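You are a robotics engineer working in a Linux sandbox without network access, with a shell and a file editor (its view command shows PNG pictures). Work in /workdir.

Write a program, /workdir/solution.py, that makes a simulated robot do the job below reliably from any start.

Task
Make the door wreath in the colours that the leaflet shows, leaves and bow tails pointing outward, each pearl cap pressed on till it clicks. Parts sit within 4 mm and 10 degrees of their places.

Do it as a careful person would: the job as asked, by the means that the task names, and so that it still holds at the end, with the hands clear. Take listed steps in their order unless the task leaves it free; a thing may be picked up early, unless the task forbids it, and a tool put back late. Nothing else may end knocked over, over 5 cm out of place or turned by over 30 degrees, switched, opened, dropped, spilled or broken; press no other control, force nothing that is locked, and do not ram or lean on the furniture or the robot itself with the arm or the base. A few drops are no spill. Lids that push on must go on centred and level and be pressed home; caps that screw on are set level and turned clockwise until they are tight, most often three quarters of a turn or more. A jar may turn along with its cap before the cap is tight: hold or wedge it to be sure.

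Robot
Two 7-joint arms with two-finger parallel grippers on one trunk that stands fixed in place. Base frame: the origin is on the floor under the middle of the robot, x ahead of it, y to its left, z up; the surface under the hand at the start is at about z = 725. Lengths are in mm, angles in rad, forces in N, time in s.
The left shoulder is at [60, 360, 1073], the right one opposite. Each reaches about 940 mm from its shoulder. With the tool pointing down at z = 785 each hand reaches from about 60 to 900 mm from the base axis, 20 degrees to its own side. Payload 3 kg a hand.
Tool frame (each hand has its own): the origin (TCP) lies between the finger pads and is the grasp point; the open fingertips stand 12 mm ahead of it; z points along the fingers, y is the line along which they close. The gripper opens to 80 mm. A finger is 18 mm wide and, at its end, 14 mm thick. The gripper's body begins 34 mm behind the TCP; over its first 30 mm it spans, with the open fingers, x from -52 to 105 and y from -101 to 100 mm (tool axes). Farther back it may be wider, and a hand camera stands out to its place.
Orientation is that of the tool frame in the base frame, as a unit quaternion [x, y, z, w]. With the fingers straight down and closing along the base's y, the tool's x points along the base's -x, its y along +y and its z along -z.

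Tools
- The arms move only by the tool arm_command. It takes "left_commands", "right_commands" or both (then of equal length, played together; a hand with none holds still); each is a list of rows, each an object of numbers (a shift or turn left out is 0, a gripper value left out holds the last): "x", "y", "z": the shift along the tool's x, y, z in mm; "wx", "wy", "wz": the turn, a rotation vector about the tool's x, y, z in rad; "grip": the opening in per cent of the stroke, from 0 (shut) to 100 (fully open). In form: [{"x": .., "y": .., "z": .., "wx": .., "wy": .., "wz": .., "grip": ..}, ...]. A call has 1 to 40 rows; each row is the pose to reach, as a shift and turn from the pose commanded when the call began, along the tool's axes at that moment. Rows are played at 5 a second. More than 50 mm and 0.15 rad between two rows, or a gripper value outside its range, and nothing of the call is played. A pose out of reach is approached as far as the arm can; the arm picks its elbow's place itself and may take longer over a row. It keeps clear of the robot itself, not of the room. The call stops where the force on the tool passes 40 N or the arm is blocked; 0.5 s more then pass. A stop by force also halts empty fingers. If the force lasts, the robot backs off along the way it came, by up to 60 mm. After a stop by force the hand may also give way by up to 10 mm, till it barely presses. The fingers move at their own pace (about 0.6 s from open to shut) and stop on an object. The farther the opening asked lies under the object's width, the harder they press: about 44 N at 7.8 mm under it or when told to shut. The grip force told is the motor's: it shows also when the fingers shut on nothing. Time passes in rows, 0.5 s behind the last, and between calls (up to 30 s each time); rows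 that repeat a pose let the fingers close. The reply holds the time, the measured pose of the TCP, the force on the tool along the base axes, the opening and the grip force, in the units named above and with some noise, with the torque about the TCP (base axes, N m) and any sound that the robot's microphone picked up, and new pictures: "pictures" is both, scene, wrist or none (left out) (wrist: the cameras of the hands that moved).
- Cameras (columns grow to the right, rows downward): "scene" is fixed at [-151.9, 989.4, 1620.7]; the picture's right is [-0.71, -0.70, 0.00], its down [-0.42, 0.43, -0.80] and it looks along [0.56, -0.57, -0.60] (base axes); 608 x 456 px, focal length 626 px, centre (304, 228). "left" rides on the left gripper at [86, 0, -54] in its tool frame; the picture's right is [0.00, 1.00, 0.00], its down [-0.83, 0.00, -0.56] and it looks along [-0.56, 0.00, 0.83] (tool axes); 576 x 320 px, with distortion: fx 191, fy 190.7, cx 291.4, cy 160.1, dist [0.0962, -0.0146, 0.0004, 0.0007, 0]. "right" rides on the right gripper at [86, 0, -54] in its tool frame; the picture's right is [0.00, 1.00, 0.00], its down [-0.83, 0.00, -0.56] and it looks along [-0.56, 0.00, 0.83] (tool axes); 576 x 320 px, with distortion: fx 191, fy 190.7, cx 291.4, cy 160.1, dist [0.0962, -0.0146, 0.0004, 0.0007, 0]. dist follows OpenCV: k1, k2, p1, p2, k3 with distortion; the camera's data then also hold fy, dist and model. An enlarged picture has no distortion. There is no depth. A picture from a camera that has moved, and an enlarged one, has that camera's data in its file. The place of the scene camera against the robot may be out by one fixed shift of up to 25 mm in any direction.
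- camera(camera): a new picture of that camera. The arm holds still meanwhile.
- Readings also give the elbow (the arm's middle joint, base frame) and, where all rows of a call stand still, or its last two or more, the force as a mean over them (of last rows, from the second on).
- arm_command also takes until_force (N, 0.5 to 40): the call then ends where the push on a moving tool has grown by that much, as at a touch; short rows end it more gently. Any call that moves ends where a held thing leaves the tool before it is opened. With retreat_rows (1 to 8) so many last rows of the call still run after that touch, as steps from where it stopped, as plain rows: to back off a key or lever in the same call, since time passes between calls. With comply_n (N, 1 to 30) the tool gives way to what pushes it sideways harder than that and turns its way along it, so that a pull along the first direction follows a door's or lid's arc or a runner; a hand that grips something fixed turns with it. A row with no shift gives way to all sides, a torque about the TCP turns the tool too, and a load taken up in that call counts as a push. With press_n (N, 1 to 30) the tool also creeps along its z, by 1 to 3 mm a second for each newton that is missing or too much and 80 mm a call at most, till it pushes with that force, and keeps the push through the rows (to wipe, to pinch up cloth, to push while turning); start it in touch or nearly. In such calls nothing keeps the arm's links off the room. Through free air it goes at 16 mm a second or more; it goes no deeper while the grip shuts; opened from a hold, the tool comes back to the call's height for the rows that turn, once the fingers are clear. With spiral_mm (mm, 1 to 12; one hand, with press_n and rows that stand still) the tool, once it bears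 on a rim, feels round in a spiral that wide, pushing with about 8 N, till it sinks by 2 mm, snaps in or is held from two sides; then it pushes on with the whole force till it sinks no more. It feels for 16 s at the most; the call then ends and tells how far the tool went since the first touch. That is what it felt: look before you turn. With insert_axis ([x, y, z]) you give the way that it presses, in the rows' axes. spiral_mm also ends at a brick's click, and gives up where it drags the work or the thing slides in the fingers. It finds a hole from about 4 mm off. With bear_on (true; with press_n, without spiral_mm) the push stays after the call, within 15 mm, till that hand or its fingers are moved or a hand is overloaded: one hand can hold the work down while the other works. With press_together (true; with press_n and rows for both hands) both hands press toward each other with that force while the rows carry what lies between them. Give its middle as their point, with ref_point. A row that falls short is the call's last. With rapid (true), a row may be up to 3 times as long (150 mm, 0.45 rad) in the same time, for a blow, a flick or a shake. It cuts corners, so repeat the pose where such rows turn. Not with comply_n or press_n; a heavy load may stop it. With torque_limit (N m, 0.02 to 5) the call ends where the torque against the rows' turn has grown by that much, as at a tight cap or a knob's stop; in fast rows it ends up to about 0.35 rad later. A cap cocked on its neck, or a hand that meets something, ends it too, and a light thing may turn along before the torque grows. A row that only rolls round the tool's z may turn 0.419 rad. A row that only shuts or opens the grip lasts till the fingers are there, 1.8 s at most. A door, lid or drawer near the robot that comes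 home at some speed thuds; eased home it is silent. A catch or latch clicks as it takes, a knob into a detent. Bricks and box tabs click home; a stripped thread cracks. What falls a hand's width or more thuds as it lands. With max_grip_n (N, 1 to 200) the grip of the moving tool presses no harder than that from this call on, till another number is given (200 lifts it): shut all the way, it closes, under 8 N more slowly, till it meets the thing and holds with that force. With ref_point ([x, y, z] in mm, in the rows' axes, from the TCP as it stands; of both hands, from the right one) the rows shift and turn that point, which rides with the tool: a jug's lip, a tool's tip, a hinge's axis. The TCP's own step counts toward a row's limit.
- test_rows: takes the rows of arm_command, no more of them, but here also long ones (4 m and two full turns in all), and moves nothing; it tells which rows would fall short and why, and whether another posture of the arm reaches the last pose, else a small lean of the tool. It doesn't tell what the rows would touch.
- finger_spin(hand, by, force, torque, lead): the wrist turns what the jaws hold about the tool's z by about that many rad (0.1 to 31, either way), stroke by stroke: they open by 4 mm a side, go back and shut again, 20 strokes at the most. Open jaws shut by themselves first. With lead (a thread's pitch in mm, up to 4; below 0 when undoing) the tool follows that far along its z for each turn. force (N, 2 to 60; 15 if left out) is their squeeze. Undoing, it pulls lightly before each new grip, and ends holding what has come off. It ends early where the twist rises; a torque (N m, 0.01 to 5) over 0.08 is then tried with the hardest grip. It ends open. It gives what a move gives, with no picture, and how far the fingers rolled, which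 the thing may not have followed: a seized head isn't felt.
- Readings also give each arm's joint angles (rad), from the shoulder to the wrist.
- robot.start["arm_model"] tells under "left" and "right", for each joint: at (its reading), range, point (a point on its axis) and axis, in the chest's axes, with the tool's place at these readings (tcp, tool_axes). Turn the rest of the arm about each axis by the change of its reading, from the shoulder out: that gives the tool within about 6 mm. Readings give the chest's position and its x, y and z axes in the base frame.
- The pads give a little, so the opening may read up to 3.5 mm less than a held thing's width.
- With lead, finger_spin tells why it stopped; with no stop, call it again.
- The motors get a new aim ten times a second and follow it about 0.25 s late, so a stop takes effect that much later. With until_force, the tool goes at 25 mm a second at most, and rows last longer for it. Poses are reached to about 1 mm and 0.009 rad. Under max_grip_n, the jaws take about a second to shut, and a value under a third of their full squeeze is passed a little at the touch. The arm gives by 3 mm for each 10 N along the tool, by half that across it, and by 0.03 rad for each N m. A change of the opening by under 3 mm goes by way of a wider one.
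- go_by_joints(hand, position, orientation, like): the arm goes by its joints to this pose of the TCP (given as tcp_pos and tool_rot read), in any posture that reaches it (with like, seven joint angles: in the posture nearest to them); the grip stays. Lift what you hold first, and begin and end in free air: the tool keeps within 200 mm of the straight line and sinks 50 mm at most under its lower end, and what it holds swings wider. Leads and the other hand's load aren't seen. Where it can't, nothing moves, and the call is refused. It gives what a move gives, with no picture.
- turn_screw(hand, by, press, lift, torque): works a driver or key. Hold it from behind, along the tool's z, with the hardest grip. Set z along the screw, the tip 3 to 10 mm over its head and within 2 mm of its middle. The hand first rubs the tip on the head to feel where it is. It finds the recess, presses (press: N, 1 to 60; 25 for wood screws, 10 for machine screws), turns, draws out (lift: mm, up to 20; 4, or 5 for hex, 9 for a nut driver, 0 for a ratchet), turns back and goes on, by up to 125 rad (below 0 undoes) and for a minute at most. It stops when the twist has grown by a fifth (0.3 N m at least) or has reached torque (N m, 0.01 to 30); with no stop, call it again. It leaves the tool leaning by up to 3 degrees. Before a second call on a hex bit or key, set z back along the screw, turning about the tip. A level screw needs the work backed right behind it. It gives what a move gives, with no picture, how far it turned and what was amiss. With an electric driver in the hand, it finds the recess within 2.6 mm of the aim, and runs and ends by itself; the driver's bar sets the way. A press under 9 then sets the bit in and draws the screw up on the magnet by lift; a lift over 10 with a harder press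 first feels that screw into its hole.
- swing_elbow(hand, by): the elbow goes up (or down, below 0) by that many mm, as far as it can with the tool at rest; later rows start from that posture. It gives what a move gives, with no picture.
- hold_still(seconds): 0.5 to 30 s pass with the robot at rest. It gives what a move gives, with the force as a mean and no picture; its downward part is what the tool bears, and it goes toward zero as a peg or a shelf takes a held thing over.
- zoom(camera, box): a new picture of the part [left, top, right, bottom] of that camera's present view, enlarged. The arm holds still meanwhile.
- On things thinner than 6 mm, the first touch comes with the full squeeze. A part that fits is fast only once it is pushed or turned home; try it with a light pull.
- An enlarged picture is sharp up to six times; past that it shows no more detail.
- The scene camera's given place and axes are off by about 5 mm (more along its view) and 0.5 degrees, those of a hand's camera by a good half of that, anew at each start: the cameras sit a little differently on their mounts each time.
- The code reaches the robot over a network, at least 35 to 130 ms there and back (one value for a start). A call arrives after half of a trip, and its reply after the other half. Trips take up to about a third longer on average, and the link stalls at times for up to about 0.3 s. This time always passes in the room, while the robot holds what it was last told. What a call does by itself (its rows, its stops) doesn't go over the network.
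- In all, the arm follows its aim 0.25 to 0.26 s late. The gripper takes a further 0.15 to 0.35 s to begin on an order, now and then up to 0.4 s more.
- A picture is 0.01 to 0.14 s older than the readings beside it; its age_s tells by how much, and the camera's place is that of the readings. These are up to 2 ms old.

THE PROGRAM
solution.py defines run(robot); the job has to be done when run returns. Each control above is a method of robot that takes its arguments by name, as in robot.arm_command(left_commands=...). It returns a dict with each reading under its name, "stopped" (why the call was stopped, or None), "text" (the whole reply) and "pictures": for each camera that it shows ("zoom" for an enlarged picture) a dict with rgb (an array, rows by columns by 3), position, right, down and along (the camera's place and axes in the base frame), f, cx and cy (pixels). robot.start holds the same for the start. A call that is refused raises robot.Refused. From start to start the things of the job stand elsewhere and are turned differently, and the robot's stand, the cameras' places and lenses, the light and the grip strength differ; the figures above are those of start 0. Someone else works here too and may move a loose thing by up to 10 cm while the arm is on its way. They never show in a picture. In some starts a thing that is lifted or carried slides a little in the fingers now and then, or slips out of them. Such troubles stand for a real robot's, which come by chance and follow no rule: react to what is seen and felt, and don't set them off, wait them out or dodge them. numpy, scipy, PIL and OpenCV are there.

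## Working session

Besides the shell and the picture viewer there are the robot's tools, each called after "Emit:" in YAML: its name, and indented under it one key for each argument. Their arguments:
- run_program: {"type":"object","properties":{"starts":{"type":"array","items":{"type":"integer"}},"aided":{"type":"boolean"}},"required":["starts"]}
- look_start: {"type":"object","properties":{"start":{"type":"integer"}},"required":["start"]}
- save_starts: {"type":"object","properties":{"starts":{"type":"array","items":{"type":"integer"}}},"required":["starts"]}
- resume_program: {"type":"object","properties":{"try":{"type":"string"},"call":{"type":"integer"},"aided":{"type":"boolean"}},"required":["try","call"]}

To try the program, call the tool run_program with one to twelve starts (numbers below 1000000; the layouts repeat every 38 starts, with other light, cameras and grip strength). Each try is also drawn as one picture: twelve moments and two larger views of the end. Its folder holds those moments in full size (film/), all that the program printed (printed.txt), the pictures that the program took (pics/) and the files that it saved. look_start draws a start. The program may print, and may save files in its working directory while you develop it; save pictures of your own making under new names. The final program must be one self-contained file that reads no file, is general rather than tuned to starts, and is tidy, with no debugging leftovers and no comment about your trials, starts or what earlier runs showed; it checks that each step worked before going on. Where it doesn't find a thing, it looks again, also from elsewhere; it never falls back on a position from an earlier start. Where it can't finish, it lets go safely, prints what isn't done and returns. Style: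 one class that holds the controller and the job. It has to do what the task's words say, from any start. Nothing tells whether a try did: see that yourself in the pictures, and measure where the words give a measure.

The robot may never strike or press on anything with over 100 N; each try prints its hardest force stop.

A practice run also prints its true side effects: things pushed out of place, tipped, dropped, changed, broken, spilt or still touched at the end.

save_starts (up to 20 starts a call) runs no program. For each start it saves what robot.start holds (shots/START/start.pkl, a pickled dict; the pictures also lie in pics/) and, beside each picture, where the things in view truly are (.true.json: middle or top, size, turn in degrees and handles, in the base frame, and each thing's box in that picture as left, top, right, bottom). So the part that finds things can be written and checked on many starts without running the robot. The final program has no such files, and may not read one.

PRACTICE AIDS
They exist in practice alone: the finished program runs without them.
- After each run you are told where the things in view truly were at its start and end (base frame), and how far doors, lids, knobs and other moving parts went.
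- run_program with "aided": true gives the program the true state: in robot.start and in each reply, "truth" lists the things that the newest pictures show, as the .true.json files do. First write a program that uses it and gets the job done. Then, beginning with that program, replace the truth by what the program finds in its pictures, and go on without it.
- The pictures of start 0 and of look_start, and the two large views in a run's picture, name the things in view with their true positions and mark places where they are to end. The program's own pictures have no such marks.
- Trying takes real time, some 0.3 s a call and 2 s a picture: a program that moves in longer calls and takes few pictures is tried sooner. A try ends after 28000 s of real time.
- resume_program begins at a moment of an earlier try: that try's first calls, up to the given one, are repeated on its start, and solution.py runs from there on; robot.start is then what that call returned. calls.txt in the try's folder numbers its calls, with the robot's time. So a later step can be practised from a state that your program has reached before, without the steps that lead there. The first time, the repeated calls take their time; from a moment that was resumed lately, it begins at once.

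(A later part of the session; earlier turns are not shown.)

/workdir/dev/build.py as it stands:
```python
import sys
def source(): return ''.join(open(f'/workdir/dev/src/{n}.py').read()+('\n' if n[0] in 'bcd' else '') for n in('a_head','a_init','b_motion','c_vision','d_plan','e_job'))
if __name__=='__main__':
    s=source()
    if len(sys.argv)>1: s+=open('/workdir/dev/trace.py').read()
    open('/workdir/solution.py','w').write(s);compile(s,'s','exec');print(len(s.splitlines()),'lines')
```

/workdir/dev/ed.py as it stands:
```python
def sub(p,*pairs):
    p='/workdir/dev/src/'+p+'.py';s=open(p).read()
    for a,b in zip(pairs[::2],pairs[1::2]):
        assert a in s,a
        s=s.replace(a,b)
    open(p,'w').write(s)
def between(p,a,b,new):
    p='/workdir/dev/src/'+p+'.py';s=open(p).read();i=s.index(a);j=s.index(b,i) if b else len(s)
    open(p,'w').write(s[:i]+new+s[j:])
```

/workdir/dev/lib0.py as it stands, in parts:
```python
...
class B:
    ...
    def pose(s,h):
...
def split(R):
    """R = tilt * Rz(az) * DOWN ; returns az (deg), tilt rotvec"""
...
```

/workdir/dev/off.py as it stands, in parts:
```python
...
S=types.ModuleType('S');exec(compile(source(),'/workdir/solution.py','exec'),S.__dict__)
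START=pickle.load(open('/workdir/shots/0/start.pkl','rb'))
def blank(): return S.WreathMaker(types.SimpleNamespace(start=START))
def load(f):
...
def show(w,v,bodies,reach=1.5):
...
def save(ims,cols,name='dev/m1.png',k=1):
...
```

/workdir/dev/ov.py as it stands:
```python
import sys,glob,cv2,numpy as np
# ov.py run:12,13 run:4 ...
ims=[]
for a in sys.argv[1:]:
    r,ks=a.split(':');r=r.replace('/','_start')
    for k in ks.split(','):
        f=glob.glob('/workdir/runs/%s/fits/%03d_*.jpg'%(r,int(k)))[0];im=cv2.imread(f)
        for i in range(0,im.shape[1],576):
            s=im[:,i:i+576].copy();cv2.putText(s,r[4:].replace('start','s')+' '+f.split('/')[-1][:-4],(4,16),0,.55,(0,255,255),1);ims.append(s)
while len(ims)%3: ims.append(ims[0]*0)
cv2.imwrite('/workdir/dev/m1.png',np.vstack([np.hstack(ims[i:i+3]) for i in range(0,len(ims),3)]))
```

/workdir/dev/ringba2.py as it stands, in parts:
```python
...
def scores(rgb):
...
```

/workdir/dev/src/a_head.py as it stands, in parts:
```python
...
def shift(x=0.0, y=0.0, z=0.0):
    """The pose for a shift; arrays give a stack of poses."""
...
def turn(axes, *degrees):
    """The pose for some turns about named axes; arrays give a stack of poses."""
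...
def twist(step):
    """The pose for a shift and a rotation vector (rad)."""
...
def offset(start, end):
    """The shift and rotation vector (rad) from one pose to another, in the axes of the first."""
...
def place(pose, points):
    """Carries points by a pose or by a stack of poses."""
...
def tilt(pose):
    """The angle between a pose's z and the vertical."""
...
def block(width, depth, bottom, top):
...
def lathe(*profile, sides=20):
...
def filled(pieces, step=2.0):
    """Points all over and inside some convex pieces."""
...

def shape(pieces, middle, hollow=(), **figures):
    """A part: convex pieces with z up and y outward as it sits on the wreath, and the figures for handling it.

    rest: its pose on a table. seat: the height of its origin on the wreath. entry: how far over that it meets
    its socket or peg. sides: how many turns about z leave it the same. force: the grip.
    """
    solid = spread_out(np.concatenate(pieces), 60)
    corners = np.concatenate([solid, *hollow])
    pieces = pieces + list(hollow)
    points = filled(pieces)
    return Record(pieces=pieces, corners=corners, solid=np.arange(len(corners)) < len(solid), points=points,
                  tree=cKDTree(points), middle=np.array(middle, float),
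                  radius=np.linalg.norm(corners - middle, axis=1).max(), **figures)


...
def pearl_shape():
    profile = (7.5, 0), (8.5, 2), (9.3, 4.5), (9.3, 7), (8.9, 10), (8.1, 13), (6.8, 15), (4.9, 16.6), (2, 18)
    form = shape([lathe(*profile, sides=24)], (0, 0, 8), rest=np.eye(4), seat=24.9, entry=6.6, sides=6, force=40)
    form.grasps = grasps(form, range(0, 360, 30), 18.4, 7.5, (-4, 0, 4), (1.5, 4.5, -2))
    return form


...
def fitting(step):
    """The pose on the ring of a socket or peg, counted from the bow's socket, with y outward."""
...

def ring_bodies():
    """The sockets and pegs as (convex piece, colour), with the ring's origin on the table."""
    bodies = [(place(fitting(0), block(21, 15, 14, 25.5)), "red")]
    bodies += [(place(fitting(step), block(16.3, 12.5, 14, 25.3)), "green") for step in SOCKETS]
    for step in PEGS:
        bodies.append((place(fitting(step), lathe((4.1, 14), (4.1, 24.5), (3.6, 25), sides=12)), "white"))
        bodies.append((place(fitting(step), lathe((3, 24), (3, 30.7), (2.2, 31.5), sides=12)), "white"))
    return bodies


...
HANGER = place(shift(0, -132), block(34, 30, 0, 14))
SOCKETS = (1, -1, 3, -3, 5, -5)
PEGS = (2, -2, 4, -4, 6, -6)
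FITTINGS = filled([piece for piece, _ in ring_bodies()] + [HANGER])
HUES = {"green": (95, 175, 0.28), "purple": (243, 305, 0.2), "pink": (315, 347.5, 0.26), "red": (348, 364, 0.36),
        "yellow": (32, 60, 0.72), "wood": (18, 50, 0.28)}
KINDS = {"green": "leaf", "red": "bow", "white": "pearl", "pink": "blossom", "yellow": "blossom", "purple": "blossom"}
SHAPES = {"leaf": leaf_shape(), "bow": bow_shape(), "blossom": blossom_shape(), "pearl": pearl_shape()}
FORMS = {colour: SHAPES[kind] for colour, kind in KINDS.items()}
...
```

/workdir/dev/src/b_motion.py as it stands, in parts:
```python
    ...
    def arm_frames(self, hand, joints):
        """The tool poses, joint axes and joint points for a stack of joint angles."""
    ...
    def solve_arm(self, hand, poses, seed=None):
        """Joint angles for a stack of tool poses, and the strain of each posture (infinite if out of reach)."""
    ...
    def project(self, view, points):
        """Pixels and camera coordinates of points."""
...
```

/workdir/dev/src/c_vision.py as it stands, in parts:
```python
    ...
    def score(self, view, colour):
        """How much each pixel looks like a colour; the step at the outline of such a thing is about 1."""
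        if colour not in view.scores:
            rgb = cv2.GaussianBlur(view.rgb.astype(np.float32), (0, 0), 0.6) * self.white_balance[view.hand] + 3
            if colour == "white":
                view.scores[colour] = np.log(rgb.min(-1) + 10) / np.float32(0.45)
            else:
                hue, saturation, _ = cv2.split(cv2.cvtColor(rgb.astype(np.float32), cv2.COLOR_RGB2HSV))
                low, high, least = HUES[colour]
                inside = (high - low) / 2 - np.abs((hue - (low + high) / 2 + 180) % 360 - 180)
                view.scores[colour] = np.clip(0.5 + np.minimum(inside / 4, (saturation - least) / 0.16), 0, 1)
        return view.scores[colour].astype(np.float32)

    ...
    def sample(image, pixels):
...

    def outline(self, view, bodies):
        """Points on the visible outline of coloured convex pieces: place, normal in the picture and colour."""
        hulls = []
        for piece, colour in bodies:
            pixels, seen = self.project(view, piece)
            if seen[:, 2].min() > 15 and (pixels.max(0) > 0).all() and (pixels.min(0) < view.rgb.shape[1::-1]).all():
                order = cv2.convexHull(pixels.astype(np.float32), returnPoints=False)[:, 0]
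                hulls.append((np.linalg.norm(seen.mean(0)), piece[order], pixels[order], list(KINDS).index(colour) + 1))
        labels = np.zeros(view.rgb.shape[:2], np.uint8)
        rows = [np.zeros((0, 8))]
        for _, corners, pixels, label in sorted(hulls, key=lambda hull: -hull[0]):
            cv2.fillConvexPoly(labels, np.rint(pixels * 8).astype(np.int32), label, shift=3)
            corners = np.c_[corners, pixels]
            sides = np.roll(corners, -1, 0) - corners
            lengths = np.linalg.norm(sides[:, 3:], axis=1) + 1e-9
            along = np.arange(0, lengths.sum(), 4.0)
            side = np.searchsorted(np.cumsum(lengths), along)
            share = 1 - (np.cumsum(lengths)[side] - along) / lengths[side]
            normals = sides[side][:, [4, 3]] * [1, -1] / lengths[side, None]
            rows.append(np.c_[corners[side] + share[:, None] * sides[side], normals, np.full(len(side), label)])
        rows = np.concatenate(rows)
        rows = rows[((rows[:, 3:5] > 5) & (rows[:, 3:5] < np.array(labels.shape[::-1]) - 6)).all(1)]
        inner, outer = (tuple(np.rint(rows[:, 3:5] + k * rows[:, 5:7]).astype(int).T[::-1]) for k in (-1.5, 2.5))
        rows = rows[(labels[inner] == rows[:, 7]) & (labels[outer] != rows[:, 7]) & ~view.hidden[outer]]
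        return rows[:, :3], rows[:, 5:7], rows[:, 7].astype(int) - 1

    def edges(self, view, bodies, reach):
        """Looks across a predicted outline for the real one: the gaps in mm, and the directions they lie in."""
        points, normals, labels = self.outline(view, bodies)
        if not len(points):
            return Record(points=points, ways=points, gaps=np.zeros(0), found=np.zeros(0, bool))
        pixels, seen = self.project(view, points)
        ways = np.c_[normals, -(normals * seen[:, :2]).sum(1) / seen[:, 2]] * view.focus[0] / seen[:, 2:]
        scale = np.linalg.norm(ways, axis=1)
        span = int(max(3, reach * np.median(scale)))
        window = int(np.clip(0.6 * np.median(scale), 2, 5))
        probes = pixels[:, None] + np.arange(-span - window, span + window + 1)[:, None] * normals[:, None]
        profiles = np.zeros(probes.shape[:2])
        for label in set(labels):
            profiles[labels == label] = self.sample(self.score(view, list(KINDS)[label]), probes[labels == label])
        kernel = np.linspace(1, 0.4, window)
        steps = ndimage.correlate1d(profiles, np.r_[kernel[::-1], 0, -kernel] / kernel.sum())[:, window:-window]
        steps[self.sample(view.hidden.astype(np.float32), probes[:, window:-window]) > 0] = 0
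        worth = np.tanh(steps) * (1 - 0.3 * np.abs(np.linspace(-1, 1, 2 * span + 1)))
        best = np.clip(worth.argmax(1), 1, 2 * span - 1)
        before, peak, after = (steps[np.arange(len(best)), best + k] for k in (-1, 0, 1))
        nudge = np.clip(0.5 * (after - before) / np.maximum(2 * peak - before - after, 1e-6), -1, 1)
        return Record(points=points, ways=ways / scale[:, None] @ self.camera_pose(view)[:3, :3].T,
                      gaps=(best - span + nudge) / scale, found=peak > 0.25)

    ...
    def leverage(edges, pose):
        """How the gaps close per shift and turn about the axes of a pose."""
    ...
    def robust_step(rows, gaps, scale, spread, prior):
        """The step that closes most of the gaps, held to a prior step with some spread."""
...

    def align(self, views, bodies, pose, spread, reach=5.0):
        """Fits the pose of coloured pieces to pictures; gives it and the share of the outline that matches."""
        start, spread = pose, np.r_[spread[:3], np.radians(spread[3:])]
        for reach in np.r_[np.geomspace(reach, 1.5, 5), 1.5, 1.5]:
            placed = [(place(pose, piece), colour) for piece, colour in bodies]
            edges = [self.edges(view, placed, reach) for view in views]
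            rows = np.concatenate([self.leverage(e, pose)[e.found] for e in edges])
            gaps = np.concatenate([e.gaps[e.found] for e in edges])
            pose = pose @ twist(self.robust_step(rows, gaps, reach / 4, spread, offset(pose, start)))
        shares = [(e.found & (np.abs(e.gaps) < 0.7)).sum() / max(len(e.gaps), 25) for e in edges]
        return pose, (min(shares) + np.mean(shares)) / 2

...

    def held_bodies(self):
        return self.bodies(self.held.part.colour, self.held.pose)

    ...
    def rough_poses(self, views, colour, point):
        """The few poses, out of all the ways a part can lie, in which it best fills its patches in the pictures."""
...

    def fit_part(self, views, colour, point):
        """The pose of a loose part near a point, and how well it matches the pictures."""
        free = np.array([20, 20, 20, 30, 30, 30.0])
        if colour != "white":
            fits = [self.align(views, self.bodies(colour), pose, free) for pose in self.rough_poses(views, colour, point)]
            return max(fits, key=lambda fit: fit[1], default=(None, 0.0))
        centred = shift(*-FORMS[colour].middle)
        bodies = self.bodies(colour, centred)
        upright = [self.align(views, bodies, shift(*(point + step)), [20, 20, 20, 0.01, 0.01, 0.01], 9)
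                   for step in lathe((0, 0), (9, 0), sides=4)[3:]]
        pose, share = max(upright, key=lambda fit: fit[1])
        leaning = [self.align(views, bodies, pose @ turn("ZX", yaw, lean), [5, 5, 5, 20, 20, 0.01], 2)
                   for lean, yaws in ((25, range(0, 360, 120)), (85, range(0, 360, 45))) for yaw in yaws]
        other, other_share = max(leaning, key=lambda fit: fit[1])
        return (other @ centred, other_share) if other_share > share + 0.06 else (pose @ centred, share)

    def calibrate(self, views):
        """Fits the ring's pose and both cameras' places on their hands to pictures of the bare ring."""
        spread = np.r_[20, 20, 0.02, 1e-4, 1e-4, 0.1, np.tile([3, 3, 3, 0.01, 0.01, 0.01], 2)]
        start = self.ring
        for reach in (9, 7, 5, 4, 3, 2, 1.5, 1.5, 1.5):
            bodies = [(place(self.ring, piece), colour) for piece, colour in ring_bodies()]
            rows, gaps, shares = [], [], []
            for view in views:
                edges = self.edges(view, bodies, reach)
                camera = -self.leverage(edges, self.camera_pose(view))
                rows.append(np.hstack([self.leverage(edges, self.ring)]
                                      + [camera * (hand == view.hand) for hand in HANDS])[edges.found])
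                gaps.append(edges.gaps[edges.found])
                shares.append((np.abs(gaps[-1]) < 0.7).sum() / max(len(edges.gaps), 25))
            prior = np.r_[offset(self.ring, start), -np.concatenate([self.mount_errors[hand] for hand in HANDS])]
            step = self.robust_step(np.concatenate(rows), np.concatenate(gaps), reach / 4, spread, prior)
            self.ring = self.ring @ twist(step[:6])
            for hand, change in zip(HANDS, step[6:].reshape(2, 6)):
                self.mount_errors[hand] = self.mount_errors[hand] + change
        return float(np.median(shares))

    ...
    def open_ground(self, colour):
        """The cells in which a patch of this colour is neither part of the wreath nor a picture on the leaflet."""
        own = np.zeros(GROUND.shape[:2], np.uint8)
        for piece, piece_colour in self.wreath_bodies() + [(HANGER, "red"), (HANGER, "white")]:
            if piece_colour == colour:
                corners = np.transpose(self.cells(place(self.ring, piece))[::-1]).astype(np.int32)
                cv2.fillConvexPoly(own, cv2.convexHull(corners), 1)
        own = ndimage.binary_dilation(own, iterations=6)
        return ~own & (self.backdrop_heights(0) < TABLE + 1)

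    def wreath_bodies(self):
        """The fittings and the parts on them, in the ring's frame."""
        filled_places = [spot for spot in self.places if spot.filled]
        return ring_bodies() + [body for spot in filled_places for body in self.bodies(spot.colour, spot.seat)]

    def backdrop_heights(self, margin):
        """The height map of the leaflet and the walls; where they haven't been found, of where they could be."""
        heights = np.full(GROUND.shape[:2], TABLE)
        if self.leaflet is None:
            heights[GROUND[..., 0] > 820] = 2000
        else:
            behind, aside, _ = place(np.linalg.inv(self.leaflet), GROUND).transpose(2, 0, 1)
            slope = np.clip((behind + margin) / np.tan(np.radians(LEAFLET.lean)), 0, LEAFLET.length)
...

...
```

View /workdir/runs/012_start13/film.png

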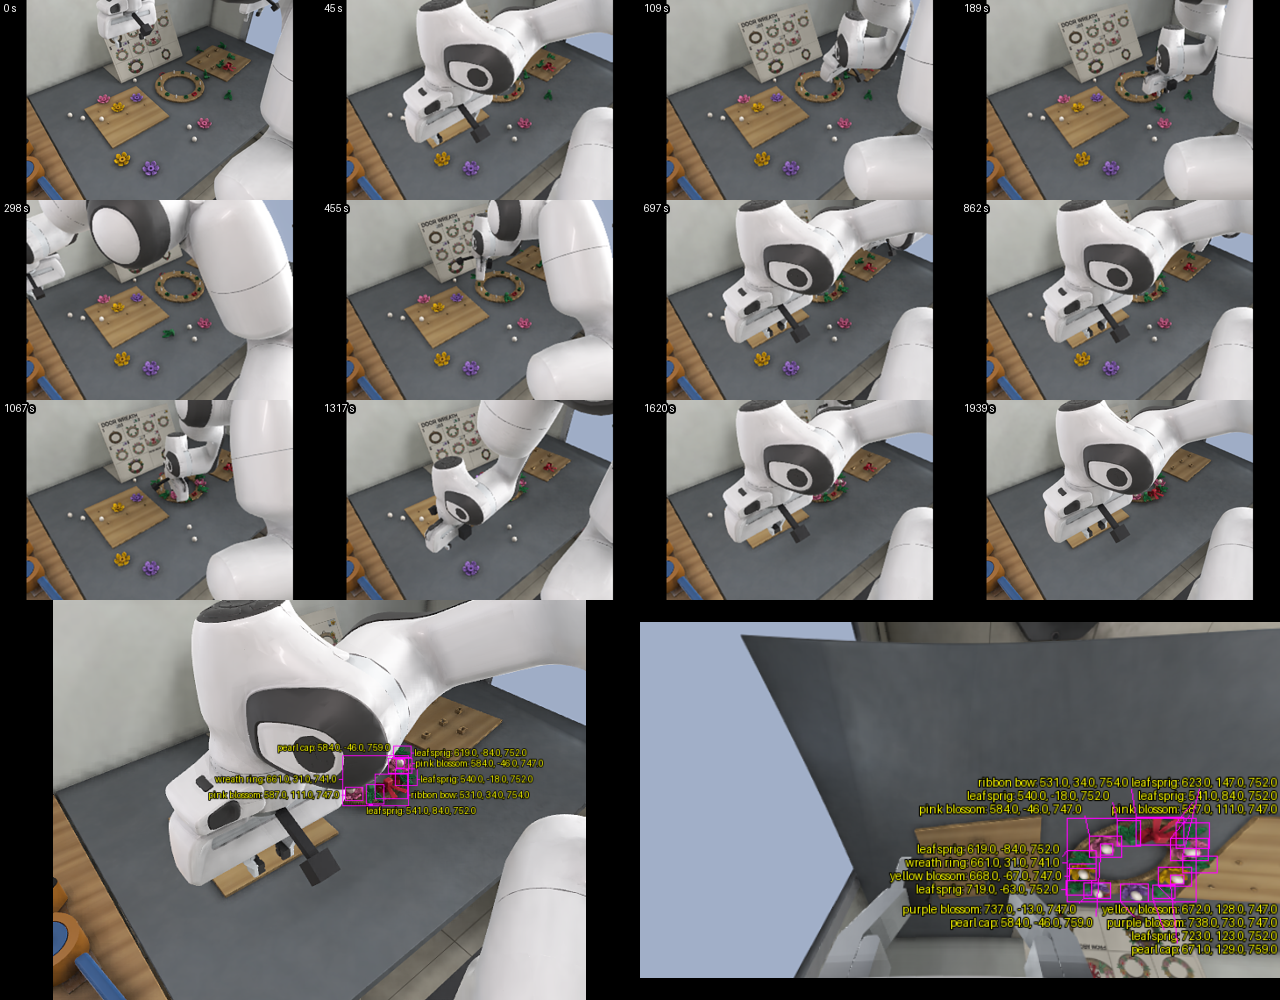

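```bash
cd /workdir && cat > dev/tr.sh <<'E'
#!/bin/bash
# tr.sh run from to  (call numbers)
sed -e 's/stopped in row \([0-9]*\) ([a-z ]*): the force on the tool changed.*/STOP\1/' -e 's/; the commanded pose.*//' -e 's/  */ /g' -e 's/\[ /[/g' -e 's/ \]/]/g' /workdir/runs/${1/\//_start}/trace.txt | awk -v a=$2 -v b=$3 '{ if (match($0,/#[0-9]+/)) n=substr($0,RSTART+1,RLENGTH-1)+0; if (n>=a && n<=b) print }' | cut -c1-${4:-190}
E
chmod +x dev/tr.sh; dev/tr.sh 012/13 334 346; ls runs/012_start13/fits | grep plan | head -20
```

```text
-- #334 green leaf True clock 520 cpu 40
 fit 39 locate green [647.1 -377.1 737.] q0.93 [660. -363. 744.9] y128 t23 low 732.6 truth-fit [0.2 0.2 -0.1] y128.0 t23
PLAN #340 green right to 1 cost 0.7 w 14 tilt 18/5 grasp [-0. -0.6 15.6] y-90 t175 target [554.2 -12. 750.4] y116 t0
 #341 pick/set_opening r [663.3 -377.7 805.] F [0.1 -0.5 -0.3] w 26.3 
 #343 travel/swing r [642.5 -375.2 799.5] F [-0.6 0.6 -0.3] w 26.3 stopped (right hand): the arm was blocked (forearm on something outside)
TROUBLE #343 green leaf the right arm was stopped: stopped (right hand): the arm was blocked (forearm on something outside)
-- #343 green leaf False clock 534 cpu 42
 fit 40 locate green [770.9 -445.5 737.] q0.92 [750.9 -445. 734.] y33 t90 low 725.2 truth-fit [1. 0.2 0.5] y32.0 t90
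003_plan.pkl
006_plan.pkl
009_plan.pkl
024_plan.pkl
040_plan.pkl
043_plan.pkl
054_plan.pkl
056_plan.pkl
057_plan.pkl
067_plan.pkl
176_plan.pkl
182_plan.pkl
```

```bash
cd /workdir && cat > dev/t1.py <<'E'
from off import *
w=blank()
print(START['arm_model']['right'])
d=pickle.load(open('runs/012_start13/fits/040_plan.pkl','rb'))
part=S.shift(660,-363,744.9)@S.turn('z',128)@S.turn('x',-23)
grasp=S.shift(0,-.6,15.6)@S.turn('ZY',90,-5)@S.DOWN
for p in (-5,5):
  grasp=S.shift(0,-.6,15.6)@S.turn('ZY',90,p)@S.DOWN
  tool=part@grasp@S.shift(z=-45);print(tool[:3],S.tilt(tool))
  j,s=w.solve_arm('right',tool[None]);print(j,s);print(w.arm_frames('right',j)[2][0].round())
E
cd /workdir && PYTHONPATH=dev python dev/t1.py
```

```text
Traceback (most recent call last):
  File "/workdir/dev/t1.py", line 1, in <module>
    from off import *
  File "/workdir/dev/off.py", line 2, in <module>
    import numpy as np,cv2
ModuleNotFoundError: No module named 'cv2'
```

```bash
cd /workdir && python dev/t1.py
```

```text
{'at': [0.15673, -0.13509, 0.09512, 2.50245, 0.01833, 0.7737, 0.23736], 'range': [[-2.86234, 2.86234], [-1.72788, 1.72788], [-2.86234, 2.86234], [0.10472, 3.03687], [-2.86234, 2.86234], [-0.57596, 3.12414], [-3.64774, 2.07694]], 'point': [[60.0, -360.0, 0.0], [60.0, -360.0, 0.0], [18.0, -366.6, 313.1], [97.1, -346.2, 324.2], [414.9, -267.6, 107.1], [414.9, -267.6, 107.1], [500.4, -246.9, 0.1]], 'axis': [[0.0, 0.0, 1.0], [-0.1561, 0.9877, 0.0], [-0.133, -0.021, 0.9909], [-0.2483, 0.9686, -0.0128], [0.6791, 0.1647, -0.7153], [-0.2357, 0.9718, 0.0], [0.0, 0.0, -1.0]], 'slides': [False, False, False, False, False, False, False], 'tcp': [500.4, -246.9, -99.9], 'tool_axes': [[-1.0, -0.0004, 0.0], [-0.0004, 1.0, 0.0], [0.0, 0.0, -1.0]]}
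[[   0.75    0.62    0.24  644.67]
 [   0.59   -0.79    0.19 -374.97]
 [   0.31   -0.     -0.95  802.29]] 18.00000000000003
[[-0.89  0.75  0.74  2.17 -0.84  0.29 -3.36]] [0.37]
[[  60. -360. 1073.]
 [  60. -360. 1073.]
 [ 194. -528. 1305.]
 [ 266. -528. 1263.]
 [ 518. -450.  973.]
 [ 518. -450.  973.]
 [ 620. -394.  897.]]
[[   0.7     0.62    0.37  638.98]
 [   0.54   -0.79    0.29 -379.42]
 [   0.47   -0.     -0.88  799.23]] 28.000000000000007
[[-0.07  0.53  0.08  2.16  1.32  0.26  1.21]] [0.09]
[[  60. -360. 1073.]
 [  60. -360. 1073.]
 [ 219. -372. 1346.]
 [ 290. -370. 1305.]
 [ 534. -357.  997.]
 [ 534. -357.  997.]
 [ 602. -408.  888.]]
```

```bash
cd /workdir && python dev/lay.py | awk '{printf "%s %s %s %s %s | ", $1,$3,$4,$5,$6; for(i=14;i<=NF;i++) if ($i ~ /^[a-z][a-z][a-z][0-9\/]/) printf "%s ",$i; print ""}' | sed 's/pegL//' | column -c 200
```

```text
bash: column: command not found
```

```bash
cd /workdir && grep -h "measure_held" runs/012_*/trace.txt | grep "fit" | sed -e 's/  */ /g' -e 's/\[ /[/g' | awk '{ s=$0; gsub(/[][]/," ",s); n=split(s,a," "); m=0; for(i=5;i<=7;i++){v=a[i]<0?-a[i]:a[i]; if(v>m)m=v}; r=a[9]<0?-a[9]:a[9]; if (m>1.3 || r>4) print }' | cut -c1-130 | head -50; python dev/ov.py 012/22:139,164,165,182,183 012/13:133,134,167,179
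```

```text
 fit 36 measure_held q0.87 [-0.9 -0.1 1.4 0.6 -0.1 -0.6] truth-fit [-0.4 -1.4 0.4] y168.0 t2
 fit 134 measure_held q0.61 [3.3 -0. 2.1 0.1 0. 0. ] 
 fit 162 measure_held q0.72 [2.6 -0. 1.8 0.1 0. -0. ] 
 fit 167 measure_held q0.82 [-0.7 -0. -2.6 0.1 -0. 0. ] 
 fit 20 measure_held q0.88 [0.7 -0.1 3.4 0.2 -3.6 -0.3] truth-fit [0.3 1. 0.1] y-14.0 t4
 fit 26 measure_held q0.81 [-0.8 0.1 1.8 -0.3 -0.1 0.4] truth-fit [0.1 -0.9 1. ] y-169.0 t1
 fit 140 measure_held q0.43 [2.4 -0.1 1.5 0.3 0. 0. ] truth-fit [-1.8 -1. -1.7] y-179.0 t83
 fit 141 measure_held q0.32 [-0.7 -0. -1.4 -0.1 -0. 0. ] truth-fit [2.5 2.9 -0.6] y-179.0 t83
 fit 165 measure_held q0.64 [3. -0.2 1.3 0.6 0. 0. ] truth-fit [0.2 0.3 -1.6] y112.0 t163
 fit 169 measure_held q0.56 [-1.8 -0. -3.3 0.2 -0. 0. ] truth-fit [0.4 0.2 -5.5] y112.0 t169
 fit 172 measure_held q0.66 [3.4 -0.1 1.7 0.3 0. 0. ] truth-fit [0.3 0.6 -2.2] y111.0 t165
 fit 177 measure_held q0.59 [4.5 0. 1.7 -0.1 0. 0. ] truth-fit [0.1 0.7 -0.3] y111.0 t170
 fit 20 measure_held q0.78 [2.5 0.1 -0. -0.2 -0.7 0.2] truth-fit [-0.7 -2.4 1.4] y165.0 t2
 fit 40 measure_held q0.80 [1.9 -0.2 -0.6 0.7 1.1 -1.2] truth-fit [0.2 2.4 0.7] y12.0 t2
 fit 84 measure_held q0.82 [0.5 -0.1 1.6 -1.6 1. 1. ] truth-fit [-0.8 0.3 -0.6] y-29.0 t5
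```

```bash
cd /workdir && python dev/lay.py | sed -e 's/pegL.*sockL [0-9.]*//' -e 's/\. / /g' -e 's/\.\]/]/' | paste - - | expand -t 70
```

```text
0 16 [652  36] -89.0   |                                              1 16 [630 135] -90.0  lea825 | lea/35 lea/11 pin/12 lea/6
2 16 [653 139] -177.0  lea842 pea813 | lea/34 pur/2                   3 16 [683  97] 179.0  lea813 lea798 | yel/31 lea/90
4 16 [651  25] -94.0   | pin/2 lea/90 lea/18 lea/35                   5 16 [650  33] -89.0   | pin/26 lea/11
6 16 [502  86] 73.0  pin795 lea803 | pin/23 lea/26 lea/34             7 16 [635 136] -92.0  lea822 | 
8 16 [629  96] -88.0  lea817 lea795 lea865 yel795 pea795 |            9 16 [644 131] -90.0  pin853 | lea/34 yel/2 lea/34 lea/90 lea/11
10 16 [506 141] 103.0  rib865 | lea/27                                11 16 [665  77] -98.0  pur826 | pur/11 lea/11
12 16 [658  79] -91.0  pea816 | yel/29 lea/11 pur/24                  13 16 [644  31] -90.0   | lea/90 lea/90 lea/90 lea/28
14 16 [550 133] 92.0  lea814 | lea/90 pur/23 lea/35                   15 16 [603  -3] -1.0  pur791 lea809 | pin/19 lea/13 lea/6
16 16 [652  68] -91.0  pur799 | lea/11 lea/34                         17 16 [614 136] -92.0  pur805 lea835 | lea/7 pur/2 yel/25
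18 16 [590 144] -83.0  lea806 pin859 | lea/6 lea/90                   19 16 [702  86] -91.0  pin792 yel856 | pin/10 lea/28 lea/34 pur/31 pea/84
20 16 [644  31] -90.0  pur835 lea823 pea804 | yel/22 lea/75 lea/90 lea/12                                                                   21 16 [553 136] -80.0  pin873 lea810 lea870 lea801 | lea/6
22 16 [656  66] 89.0   | lea/6 pin/24                                 23 16 [530  31] -77.0  pin824 lea807 pin863 | lea/165 yel/18 rib/17
24 16 [644  31] -90.0  lea805 pin796 | lea/35 yel/26                  25 16 [675  50] 98.0  pur803 | lea/35 lea/34 lea/35
26 16 [585  16] -12.0  pin825 | lea/26 yel/17                         27 16 [692 109] 6.0  yel799 pin793 rib815 | pur/1 pur/3
28 16 [638 145] -81.0  lea867 lea858 | lea/90 yel/18 lea/34           29 16 [528  23] -92.0  pin800 lea851 pur793 | yel/23 lea/31
30 16 [452  98] -84.0  lea863 yel799 | lea/27 lea/35                  31 16 [678  48] -180.0  lea868 | lea/35
32 16 [680  98] 0.0  lea869 lea849 pea834 | pur/14                    33 16 [644  80] -90.0  pin875 lea798 | lea/90 pur/19 lea/35
34 16 [624 132] -86.0  lea807 yel819 | lea/11 lea/98 lea/11           35 16 [715 111] -89.0  lea842 rib813 pea825 | lea/90 lea/11
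36 16 [647 130] -92.0  pin830 lea802 rib795 | pin/9 pur/21 lea/90     37 16 [480 139] 90.0  lea800 yel797 rib790 | lea/11
```

View /workdir/dev/m1.png

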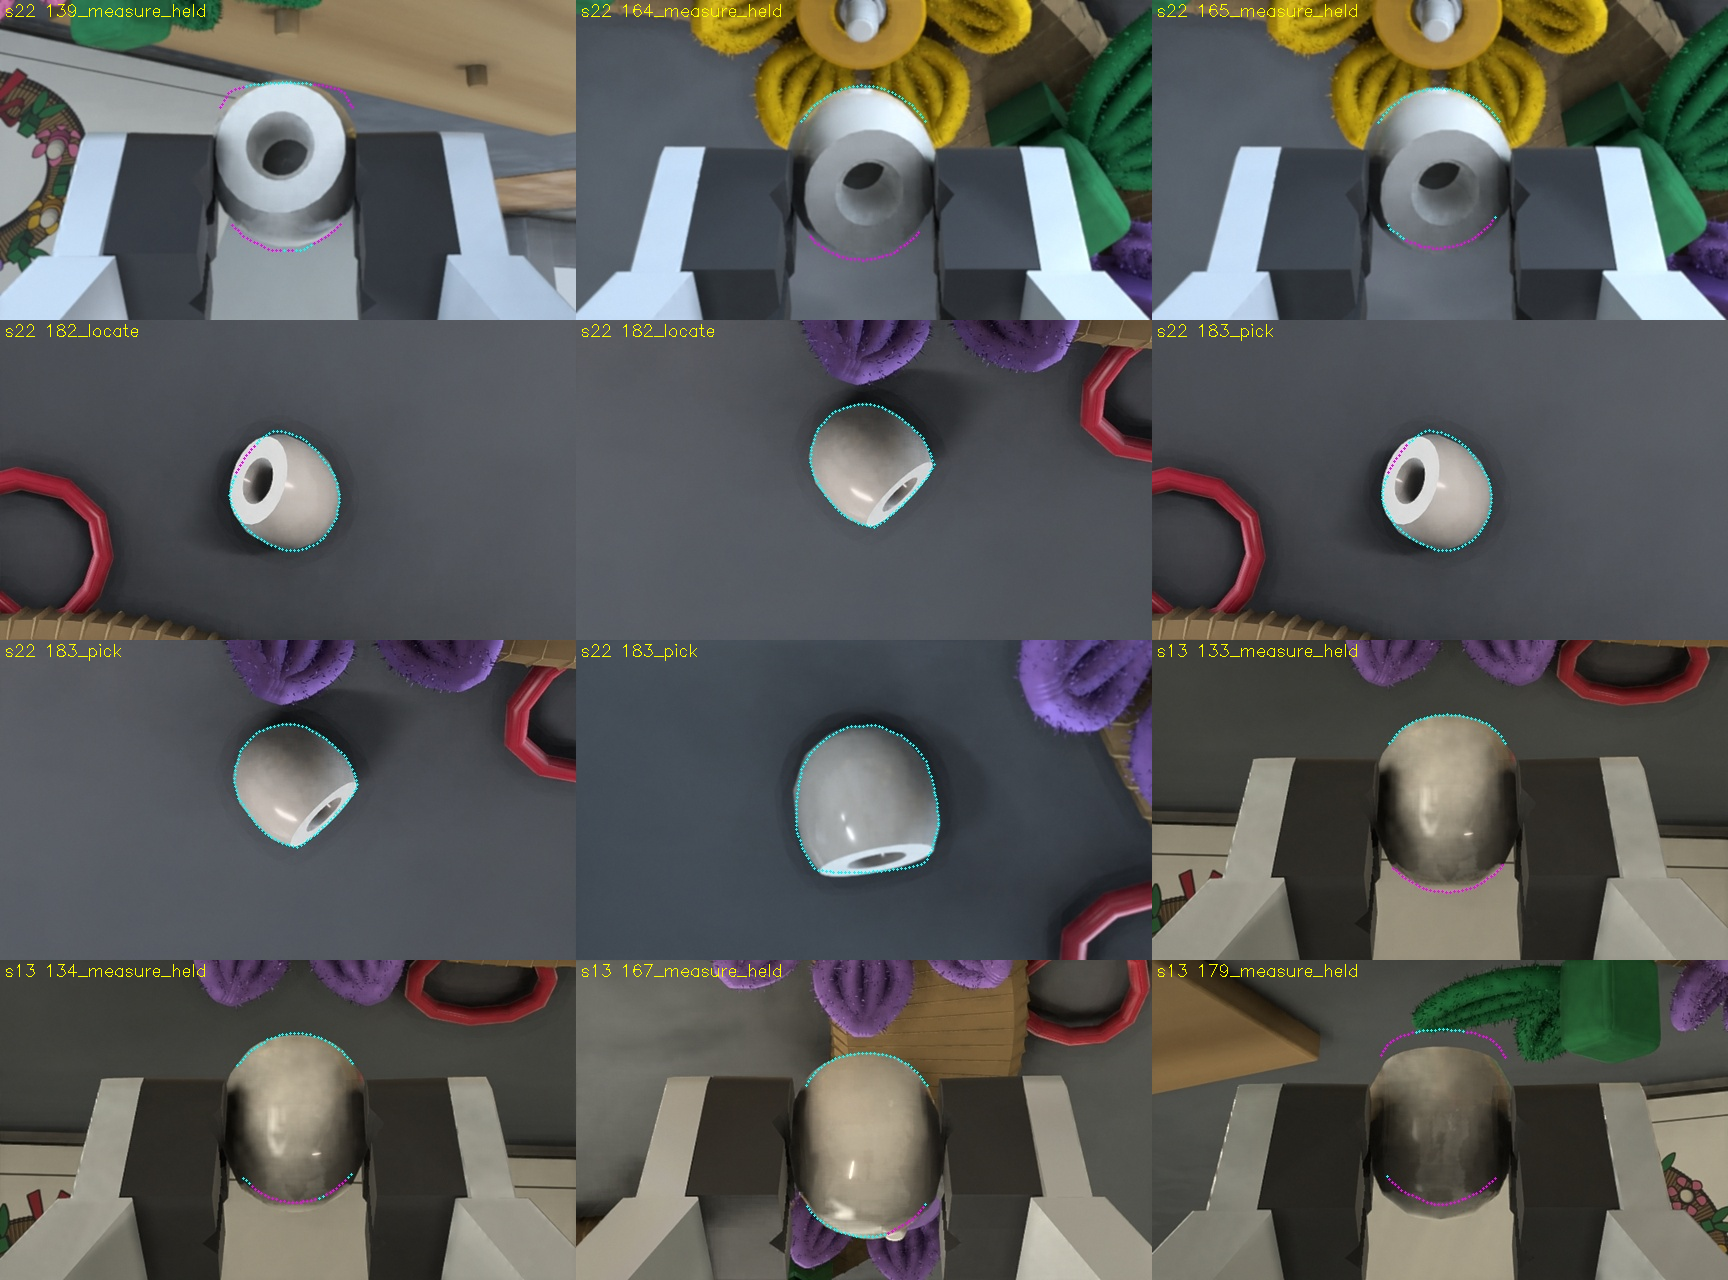

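```bash
cd /workdir && cp -r dev/src dev/src_012 && cat > dev/e1.py <<'E'
from ed import *
sub('a_head',
'def shape(pieces, middle, hollow=(), **figures):','def shape(pieces, middle, hollow=(), marks=(), **figures):',
'''    rest: its pose on a table.''','''    marks: other outlines on it. rest: its pose on a table.''',
'''middle=np.array(middle, float),
''','''middle=np.array(middle, float), marks=list(marks),
''',
'''    form = shape([lathe(*profile, sides=24)], (0, 0, 8), rest=np.eye(4), seat=24.9, entry=6.6, sides=6, force=40)
''','''    marks = [(lathe((7.5, 0)), "face"), (lathe((4.1, -0.2)), "hole")]
    form = shape([lathe(*profile, sides=24)], (0, 0, 8), marks=marks,
                 rest=np.eye(4), seat=24.9, entry=6.6, sides=6, force=40)
''',
'''FITTINGS = filled([piece for piece, _ in ring_bodies()] + [HANGER])
''','',
'''SHAPES = {''','''LOOKS = [*KINDS, "face", "hole"]
HOLDERS = {"leaf": (block(16.3, 12.5, 14, 25.3), "green"), "bow": (block(21, 15, 14, 25.5), "red"),
           "blossom": (lathe((4.1, 14), (4.1, 24.5), (3.6, 25), sides=12), "white"),
           "pearl": (lathe((3, 24), (3, 30.7), (2.2, 31.5), sides=12), "white")}
STEPS = {"leaf": SOCKETS, "blossom": PEGS, "pearl": PEGS, "bow": (0,)}
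BARE_RING = [holder(kind, step) for kind in STEPS for step in STEPS[kind]]
FITTINGS = filled([piece for piece, _ in BARE_RING] + [HANGER])
SHAPES = {''')
between('a_head','def ring_bodies','DOWN =','''def holder(kind, step):
    """The socket or the length of peg that takes a part, as (convex piece, colour) in the ring's frame."""
    piece, colour = HOLDERS[kind]
    return place(fitting(step), piece), colour


def moved(pose, bodies):
    return [(place(pose, piece), colour) for piece, colour in bodies]


''')
sub('c_vision',
'''            if colour == "white":
                view.scores[colour] = np.log''','''            if colour not in HUES:
                view.scores[colour] = np.log''',
'''    def outline(self, view, bodies):
        """Points on the visible outline of coloured convex pieces: place, normal in the picture and colour."""
        hulls = []
        for piece, colour in bodies:
''','''    def outline(self, view, bodies, screens):
        """Points on the outline of coloured convex pieces that shows among some others: place, normal and colour."""
        hulls = []
        for index, (piece, colour) in enumerate([*bodies, *screens]):
''',
'''                hulls.append((np.linalg.norm(seen.mean(0)), piece[order], pixels[order], list(KINDS).index(colour) + 1))
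''','''                hulls.append((np.linalg.norm(seen.mean(0)), piece[order], pixels[order], LOOKS.index(colour) + 1, index))
''',
'''        for _, corners, pixels, label in sorted(hulls, key=lambda hull: -hull[0]):
            cv2.fillConvexPoly(labels, np.rint(pixels * 8).astype(np.int32), label, shift=3)
''','''        for _, corners, pixels, label, index in sorted(hulls, key=lambda hull: -hull[0]):
            cv2.fillConvexPoly(labels, np.rint(pixels * 8).astype(np.int32), label, shift=3)
            if index >= len(bodies):
                continue
''',
'def edges(self, view, bodies, reach):','def edges(self, view, bodies, reach, screens=()):',
'self.outline(view, bodies)','self.outline(view, bodies, screens)',
'list(KINDS)[label]','LOOKS[label]',
'''        steps[self.sample(view.hidden''','''        steps = np.maximum(steps, -steps * np.take([REVERSAL.get(look, 0) for look in LOOKS], labels)[:, None])
        steps[self.sample(view.hidden''',
'''            bodies = [(place(self.ring, piece), colour) for piece, colour in ring_bodies()]
''','',
'''                edges = self.edges(view, bodies, reach)
                camera''','''                edges = self.edges(view, moved(self.ring, BARE_RING), reach)
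                camera''')
sub('a_head','HOLDERS = {','REVERSAL = {"white": 0.5, "face": 1.0, "hole": 1.0}\nHOLDERS = {')
between('c_vision','    def align(','    def held_bodies','''    def align(self, views, bodies, pose, spread, reach=5.0, screens=()):
        """Fits the pose of coloured pieces to pictures, with a spread for each axis of shift and turn.

        It also gives the share of the outline that matches, and how many more points match than don't.
        """
        start, spread = pose, np.r_[spread[:3], np.radians(spread[3:])] + 1e-4
        for reach in np.r_[np.geomspace(reach, 1.5, 5), 1.5, 1.5]:
            edges = [self.edges(view, moved(pose, bodies), reach, screens) for view in views]
            rows = np.concatenate([self.leverage(e, pose)[e.found] for e in edges])
            gaps = np.concatenate([e.gaps[e.found] for e in edges])
            pose = pose @ twist(self.robust_step(rows, gaps, reach / 4, spread, offset(pose, start)))
        matches = [e.found & (np.abs(e.gaps) < 0.7) for e in edges]
        shares = [match.sum() / max(len(match), 25) for match in matches]
        return Record(pose=pose, share=(min(shares) + np.mean(shares)) / 2, support=(2 * np.hstack(matches) - 1).sum())

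    @staticmethod
    def bodies(colour, pose=np.eye(4)):
        return moved(pose, [(piece, colour) for piece in FORMS[colour].pieces] + FORMS[colour].marks)

''')
between('c_vision','    def fit_part(','    def calibrate(','''    def fit_part(self, views, colour, point):
        """The best fit of a loose part near a point, or None."""
        if colour == "white":
            return self.fit_pearl(views, point)
        fits = [self.align(views, self.bodies(colour), pose, [20, 20, 20, 30, 30, 30], 5, self.screens(point))
                for pose in self.rough_poses(views, colour, point)]
        return max(fits, key=lambda fit: fit.share, default=None)

    def fit_pearl(self, views, point):
        """The best fit of a pearl cap near a point; one that has rolled over shows its flat face and hole."""
        centred = shift(*-FORMS["white"].middle)
        bodies = self.bodies("white", centred)
        fits = [self.align(views, bodies, shift(*(point + step)), [20, 20, 20, 0, 0, 0], 9)
                for step in lathe((0, 0), (9, 0), sides=4)[3:]]
        upright = max(fits, key=lambda fit: fit.share)
        fits = [self.align(views, bodies, upright.pose @ turn("ZX", yaw, lean), [3, 3, 3, 20, 20, 0], 3)
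                for lean, step in ((25, 120), (80, 40), (115, 40), (150, 72), (180, 360)) for yaw in range(0, 360, step)]
        fit = max(fits, key=lambda fit: fit.support)
        if fit.support < upright.support + 25:
            fit = upright
        fit.pose = fit.pose @ turn("z", np.degrees(np.arctan2(fit.pose[2, 1], fit.pose[2, 0]))) @ centred
        return fit

    def screens(self, point):
        """What there is of the wreath round a point."""
        bodies = moved(self.ring, sum(self.wreath_bodies(), []))
        return [body for body in bodies if np.linalg.norm(body[0].mean(0) - point) < 110]

''')
between('c_vision','    def wreath_bodies(','    def backdrop_heights','''    def wreath_bodies(self):
        """The fittings that show, and the parts that sit on the wreath, in the ring's frame."""
        done = [spot for spot in self.places if spot.filled]
        covered = [(KINDS[spot.colour], spot.step) for spot in done if spot.step in PEGS]
        fittings = [holder(kind, step) for kind in STEPS for step in STEPS[kind] if (kind, step) not in covered]
        return fittings, [body for spot in done for body in self.bodies(spot.colour, spot.pose)]

''')
sub('c_vision','in self.wreath_bodies() + [(HANGER, "red"), (HANGER, "white")]:','in sum(self.wreath_bodies(), [(HANGER, "red"), (HANGER, "white")]):')
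E
python dev/e1.py && cat >> dev/off.py <<'E'
def restore(f):
    d=pickle.load(open(f,'rb'));w=blank()
    for v in d['views']:
        v.rgb=cv2.imdecode(v.png,-1);v.hidden=np.unpackbits(v.hid)[:v.rgb.shape[0]*v.rgb.shape[1]].reshape(v.rgb.shape[:2])>0;v.scores={}
    w.white_balance,w.mount_errors,w.ring=d['wb'],d['me'],d['ring']
    return w,d
E
cat > dev/t_pearl.py <<'E'
from off import *
import re
ims=[]
for f in sorted(glob.glob('runs/012_*/trace.txt')):
    for l in open(f):
        m=re.match(r'  fit (\d+) locate white',l)
        if not m: continue
        w,d=restore(f[:-9]+'fits/%03d.pkl'%int(m[1]));t=time.time()
        log=[];old=w.align
        def al(*a,**k): r=old(*a,**k);log.append((r.support,r.share,np.degrees(np.arccos(np.clip(r.pose[2,2],-1,1)))));return r
        w.align=al
        r=w.fit_pearl(d['views'],d['point']);log=np.array(log)
        print(f[9:-10],m[1],'q%.2f'%r.share,'up',log[:5,0].max(),'other',log[5:][log[5:,0].argmax()],'low %.1f'%S.place(r.pose,S.FORMS['white'].corners)[:,2].min(),re.search(r'q\S+',l)[0],l.split()[-1],'%.1fs'%(time.time()-t))
        if l.split()[-1]!='t0': ims+=[show(w,v,w.bodies('white',r.pose)) for v in d['views']]
save(ims,4,k=.7)
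E
python dev/t_pearl.py
```

```text
start0 108 q1.00 up 174.0 other [175.     1.    10.86] low 725.8 q1.00 725.8 1.3s
start0 114 q1.00 up 178.0 other [178.     1.     3.02] low 725.3 q1.00 725.3 1.3s
start0 128 q1.00 up 173.0 other [173.     1.     1.03] low 725.5 q1.00 725.5 1.3s
start0 134 q1.00 up 174.0 other [174.     1.     1.49] low 725.7 q1.00 t0 1.3s
start0 140 q1.00 up 172.0 other [172.   1.   4.] low 725.7 q1.00 725.7 1.2s
start0 147 q1.00 up 173.0 other [173.    1.    3.7] low 725.6 q1.00 t0 1.2s
start0 153 q1.00 up 175.0 other [176.     1.     3.46] low 725.9 q1.00 725.9 1.3s
start0 159 q1.00 up 177.0 other [178.     1.     5.28] low 725.1 q1.00 725.1 1.3s
start13 130 q1.00 up 176.0 other [178.     1.    20.41] low 725.7 q1.00 725.7 1.3s
start13 136 q1.00 up 174.0 other [175.     1.    18.74] low 725.6 q1.00 725.6 1.3s
start13 142 q1.00 up 163.0 other [164.     1.    18.02] low 725.4 q1.00 t0 1.2s
start13 148 q1.00 up 182.0 other [183.     1.     4.84] low 733.3 q1.00 t0 1.3s
start13 154 q1.00 up 173.0 other [173.     1.     2.53] low 725.2 q1.00 725.2 1.3s
start13 158 q1.00 up 177.0 other [178.     1.    20.27] low 725.5 q1.00 725.5 1.3s
start13 164 q1.00 up 182.0 other [183.     1.    13.63] low 733.6 q1.00 733.6 1.3s
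start13 170 q1.00 up 175.0 other [176.    1.   10.7] low 725.6 q1.00 725.6 1.3s
start13 176 q1.00 up 178.0 other [178.     1.     4.12] low 725.2 q1.00 725.2 1.3s
start13 182 q1.00 up 178.0 other [180.     1.    21.92] low 725.4 q1.00 725.4 1.3s
start22 126 q1.00 up 172.0 other [173.     1.     4.29] low 725.3 q1.00 725.3 1.3s
start22 132 q1.00 up 172.0 other [174.     1.    12.45] low 725.5 q1.00 t0 1.2s
start22 136 q0.97 up 83.0 other [270.     0.97 128.05] low 725.6 q0.77 t130 1.2s
start22 142 q1.00 up 162.0 other [163.     1.     2.95] low 725.4 q1.00 t0 1.2s
start22 148 q1.00 up 181.0 other [182.     1.    10.88] low 732.9 q1.00 732.9 1.2s
start22 154 q0.95 up 154.0 other [157.     0.95   7.25] low 724.7 q0.95 724.7 1.2s
start22 155 q1.00 up 181.0 other [182.     1.    14.03] low 733.0 q1.00 733.0 1.4s
start22 161 q0.98 up 85.0 other [268.     0.98 127.8 ] low 725.1 q0.79 t129 1.4s
start22 182 q0.93 up 96.0 other [260.     0.93 128.53] low 724.6 q0.92 t129 1.2s
start22 185 q0.91 up 29.0 other [233.     0.91 129.53] low 724.4 q0.87 t130 1.2s
start7 87 q1.00 up 180.0 other [183.     1.    20.76] low 733.6 q1.00 733.6 1.2s
start7 93 q1.00 up 182.0 other [182.     1.     2.31] low 733.7 q1.00 733.7 1.5s
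start7 98 q1.00 up 182.0 other [183.     1.    16.54] low 733.5 q1.00 t0 1.5s
start7 104 q1.00 up 182.0 other [181.     1.     0.61] low 733.4 q1.00 733.4 1.2s
start7 110 q1.00 up 173.0 other [173.     1.     2.65] low 725.3 q1.00 725.3 1.3s
start7 116 q0.97 up 164.0 other [166.     0.98   1.17] low 725.3 q0.97 t0 1.4s
start7 122 q1.00 up 176.0 other [178.     1.    15.55] low 733.4 q1.00 733.4 1.3s
```

```bash
cd /workdir && cat > dev/t_hover.py <<'E'
from off import *
import re
ims=[];R=S.Record;res={}
for f in sorted(glob.glob('runs/012_*/trace.txt')):
    places=[];first=False
    for l in open(f):
        m=re.match(r'PLAN #\d+ (\w+) \w+ to (-?\d+)',l)
        if m: colour,step=m[1],int(m[2]);first=True
        m=re.match(r'  fit \d+ confirm',l)
        if m and not any(p.colour==colour and p.step==step for p in places): places.append(R(colour=colour,step=step,filled=True,pose=S.fitting(step)@S.shift(z=S.FORMS[colour].seat)@S.turn('x',-7*(colour=='green'))))
        m=re.match(r'  fit (\d+) follow_ring q(\S+) \[([^\]]*)',l)
        if not m or not first: continue
        first=False
        w,d=restore(f[:-9]+'fits/%03d.pkl'%int(m[1]));w.places=[p for p in places if not(p.colour==colour and p.step==step)]
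        v=d['views'];fit,seated=w.wreath_bodies();old=w.ring@S.twist(np.r_[[float(x) for x in m[3].split()]]*[1,1,1,.01745,.01745,.01745])
        g=w.align(v,fit,w.ring,[5,5,0,0,0,2],4,S.moved(w.ring,seated))
        kind=S.KINDS[colour];tgt=[S.holder(k,step) for k in ((kind,'pearl') if kind=='blossom' else (kind,))]
        others=[b for b in fit if not any(np.allclose(b[0][0],t[0][0]) for t in tgt)]
        loc=w.align(v,tgt,g.pose,[1.5,1.5,0,0,0,0],2.5,S.moved(g.pose,seated+others))
        P=lambda T:((T@S.fitting(step))[:3,3]@v[0].tool[:3,:3])[:2]
        res.setdefault(kind,[]).append(np.r_[g.share,loc.share,P(g.pose)-P(loc.pose),P(old)-P(loc.pose),P(w.ring)-P(loc.pose)])
        im=v[0].rgb.copy();e=w.edges(v[0],S.moved(loc.pose,tgt),1.5,S.moved(g.pose,seated+others));k=3
        c=w.project(v[0],S.place(loc.pose,tgt[0][0]).mean(0)[None])[0][0];M=np.array([[k,0,100-k*c[0]],[0,k,100-k*c[1]]]);im=cv2.warpAffine(im,M,(200,200),flags=cv2.INTER_CUBIC)
        for p,fo,gp in zip(w.project(v[0],e.points)[0],e.found,e.gaps): cv2.circle(im,tuple(int(round(x)) for x in M@np.r_[p,1]),1,(0,255,255) if fo and abs(gp)<.7 else (255,0,255),-1)
        cv2.putText(im,f[14:-10]+':'+m[1]+' %.2f'%loc.share,(2,12),0,.45,(255,255,0));ims.append((kind,im))
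for k,r in res.items():
    r=np.array(r);print(k,len(r),'share g/loc',r[:,:2].mean(0),r[:,:2].min(0),'\n mean',r[:,2:].mean(0),'\n rms ',np.sqrt((r[:,2:]**2).mean(0)),'\n max ',abs(r[:,2:]).max(0))
save([i for k,i in sorted(ims,key=lambda a:a[0])][::2],9,k=0)
E
python dev/t_hover.py
```

```text
leaf 24 share g/loc [0.9  0.66] [0.72 0.  ] 
 mean [-0.02 -0.01  0.05  0.02  0.14 -0.01] 
 rms  [0.15 0.07 0.23 0.25 0.34 0.42] 
 max  [0.31 0.24 0.62 1.   0.75 1.41]
blossom 28 share g/loc [0.89 0.74] [0.75 0.52] 
 mean [ 0.14 -0.01  0.9   0.14 -0.07  0.26] 
 rms  [0.19 0.07 1.11 0.68 1.47 1.3 ] 
 max  [0.41 0.23 2.55 2.06 4.36 4.5 ]
pearl 28 share g/loc [0.84 0.5 ] [0.68 0.12] 
 mean [-0.31 -0.02 -0.6   0.05 -0.19  0.08] 
 rms  [0.34 0.12 0.7  0.26 0.49 0.51] 
 max  [0.6  0.33 1.52 0.52 1.26 1.2 ]
bow 3 share g/loc [0.94 0.89] [0.93 0.8 ] 
 mean [ 0.14 -0.04  0.07 -0.23  0.17 -0.29] 
 rms  [0.14 0.05 0.13 0.25 0.51 0.41] 
 max  [0.19 0.06 0.22 0.38 0.84 0.57]
```

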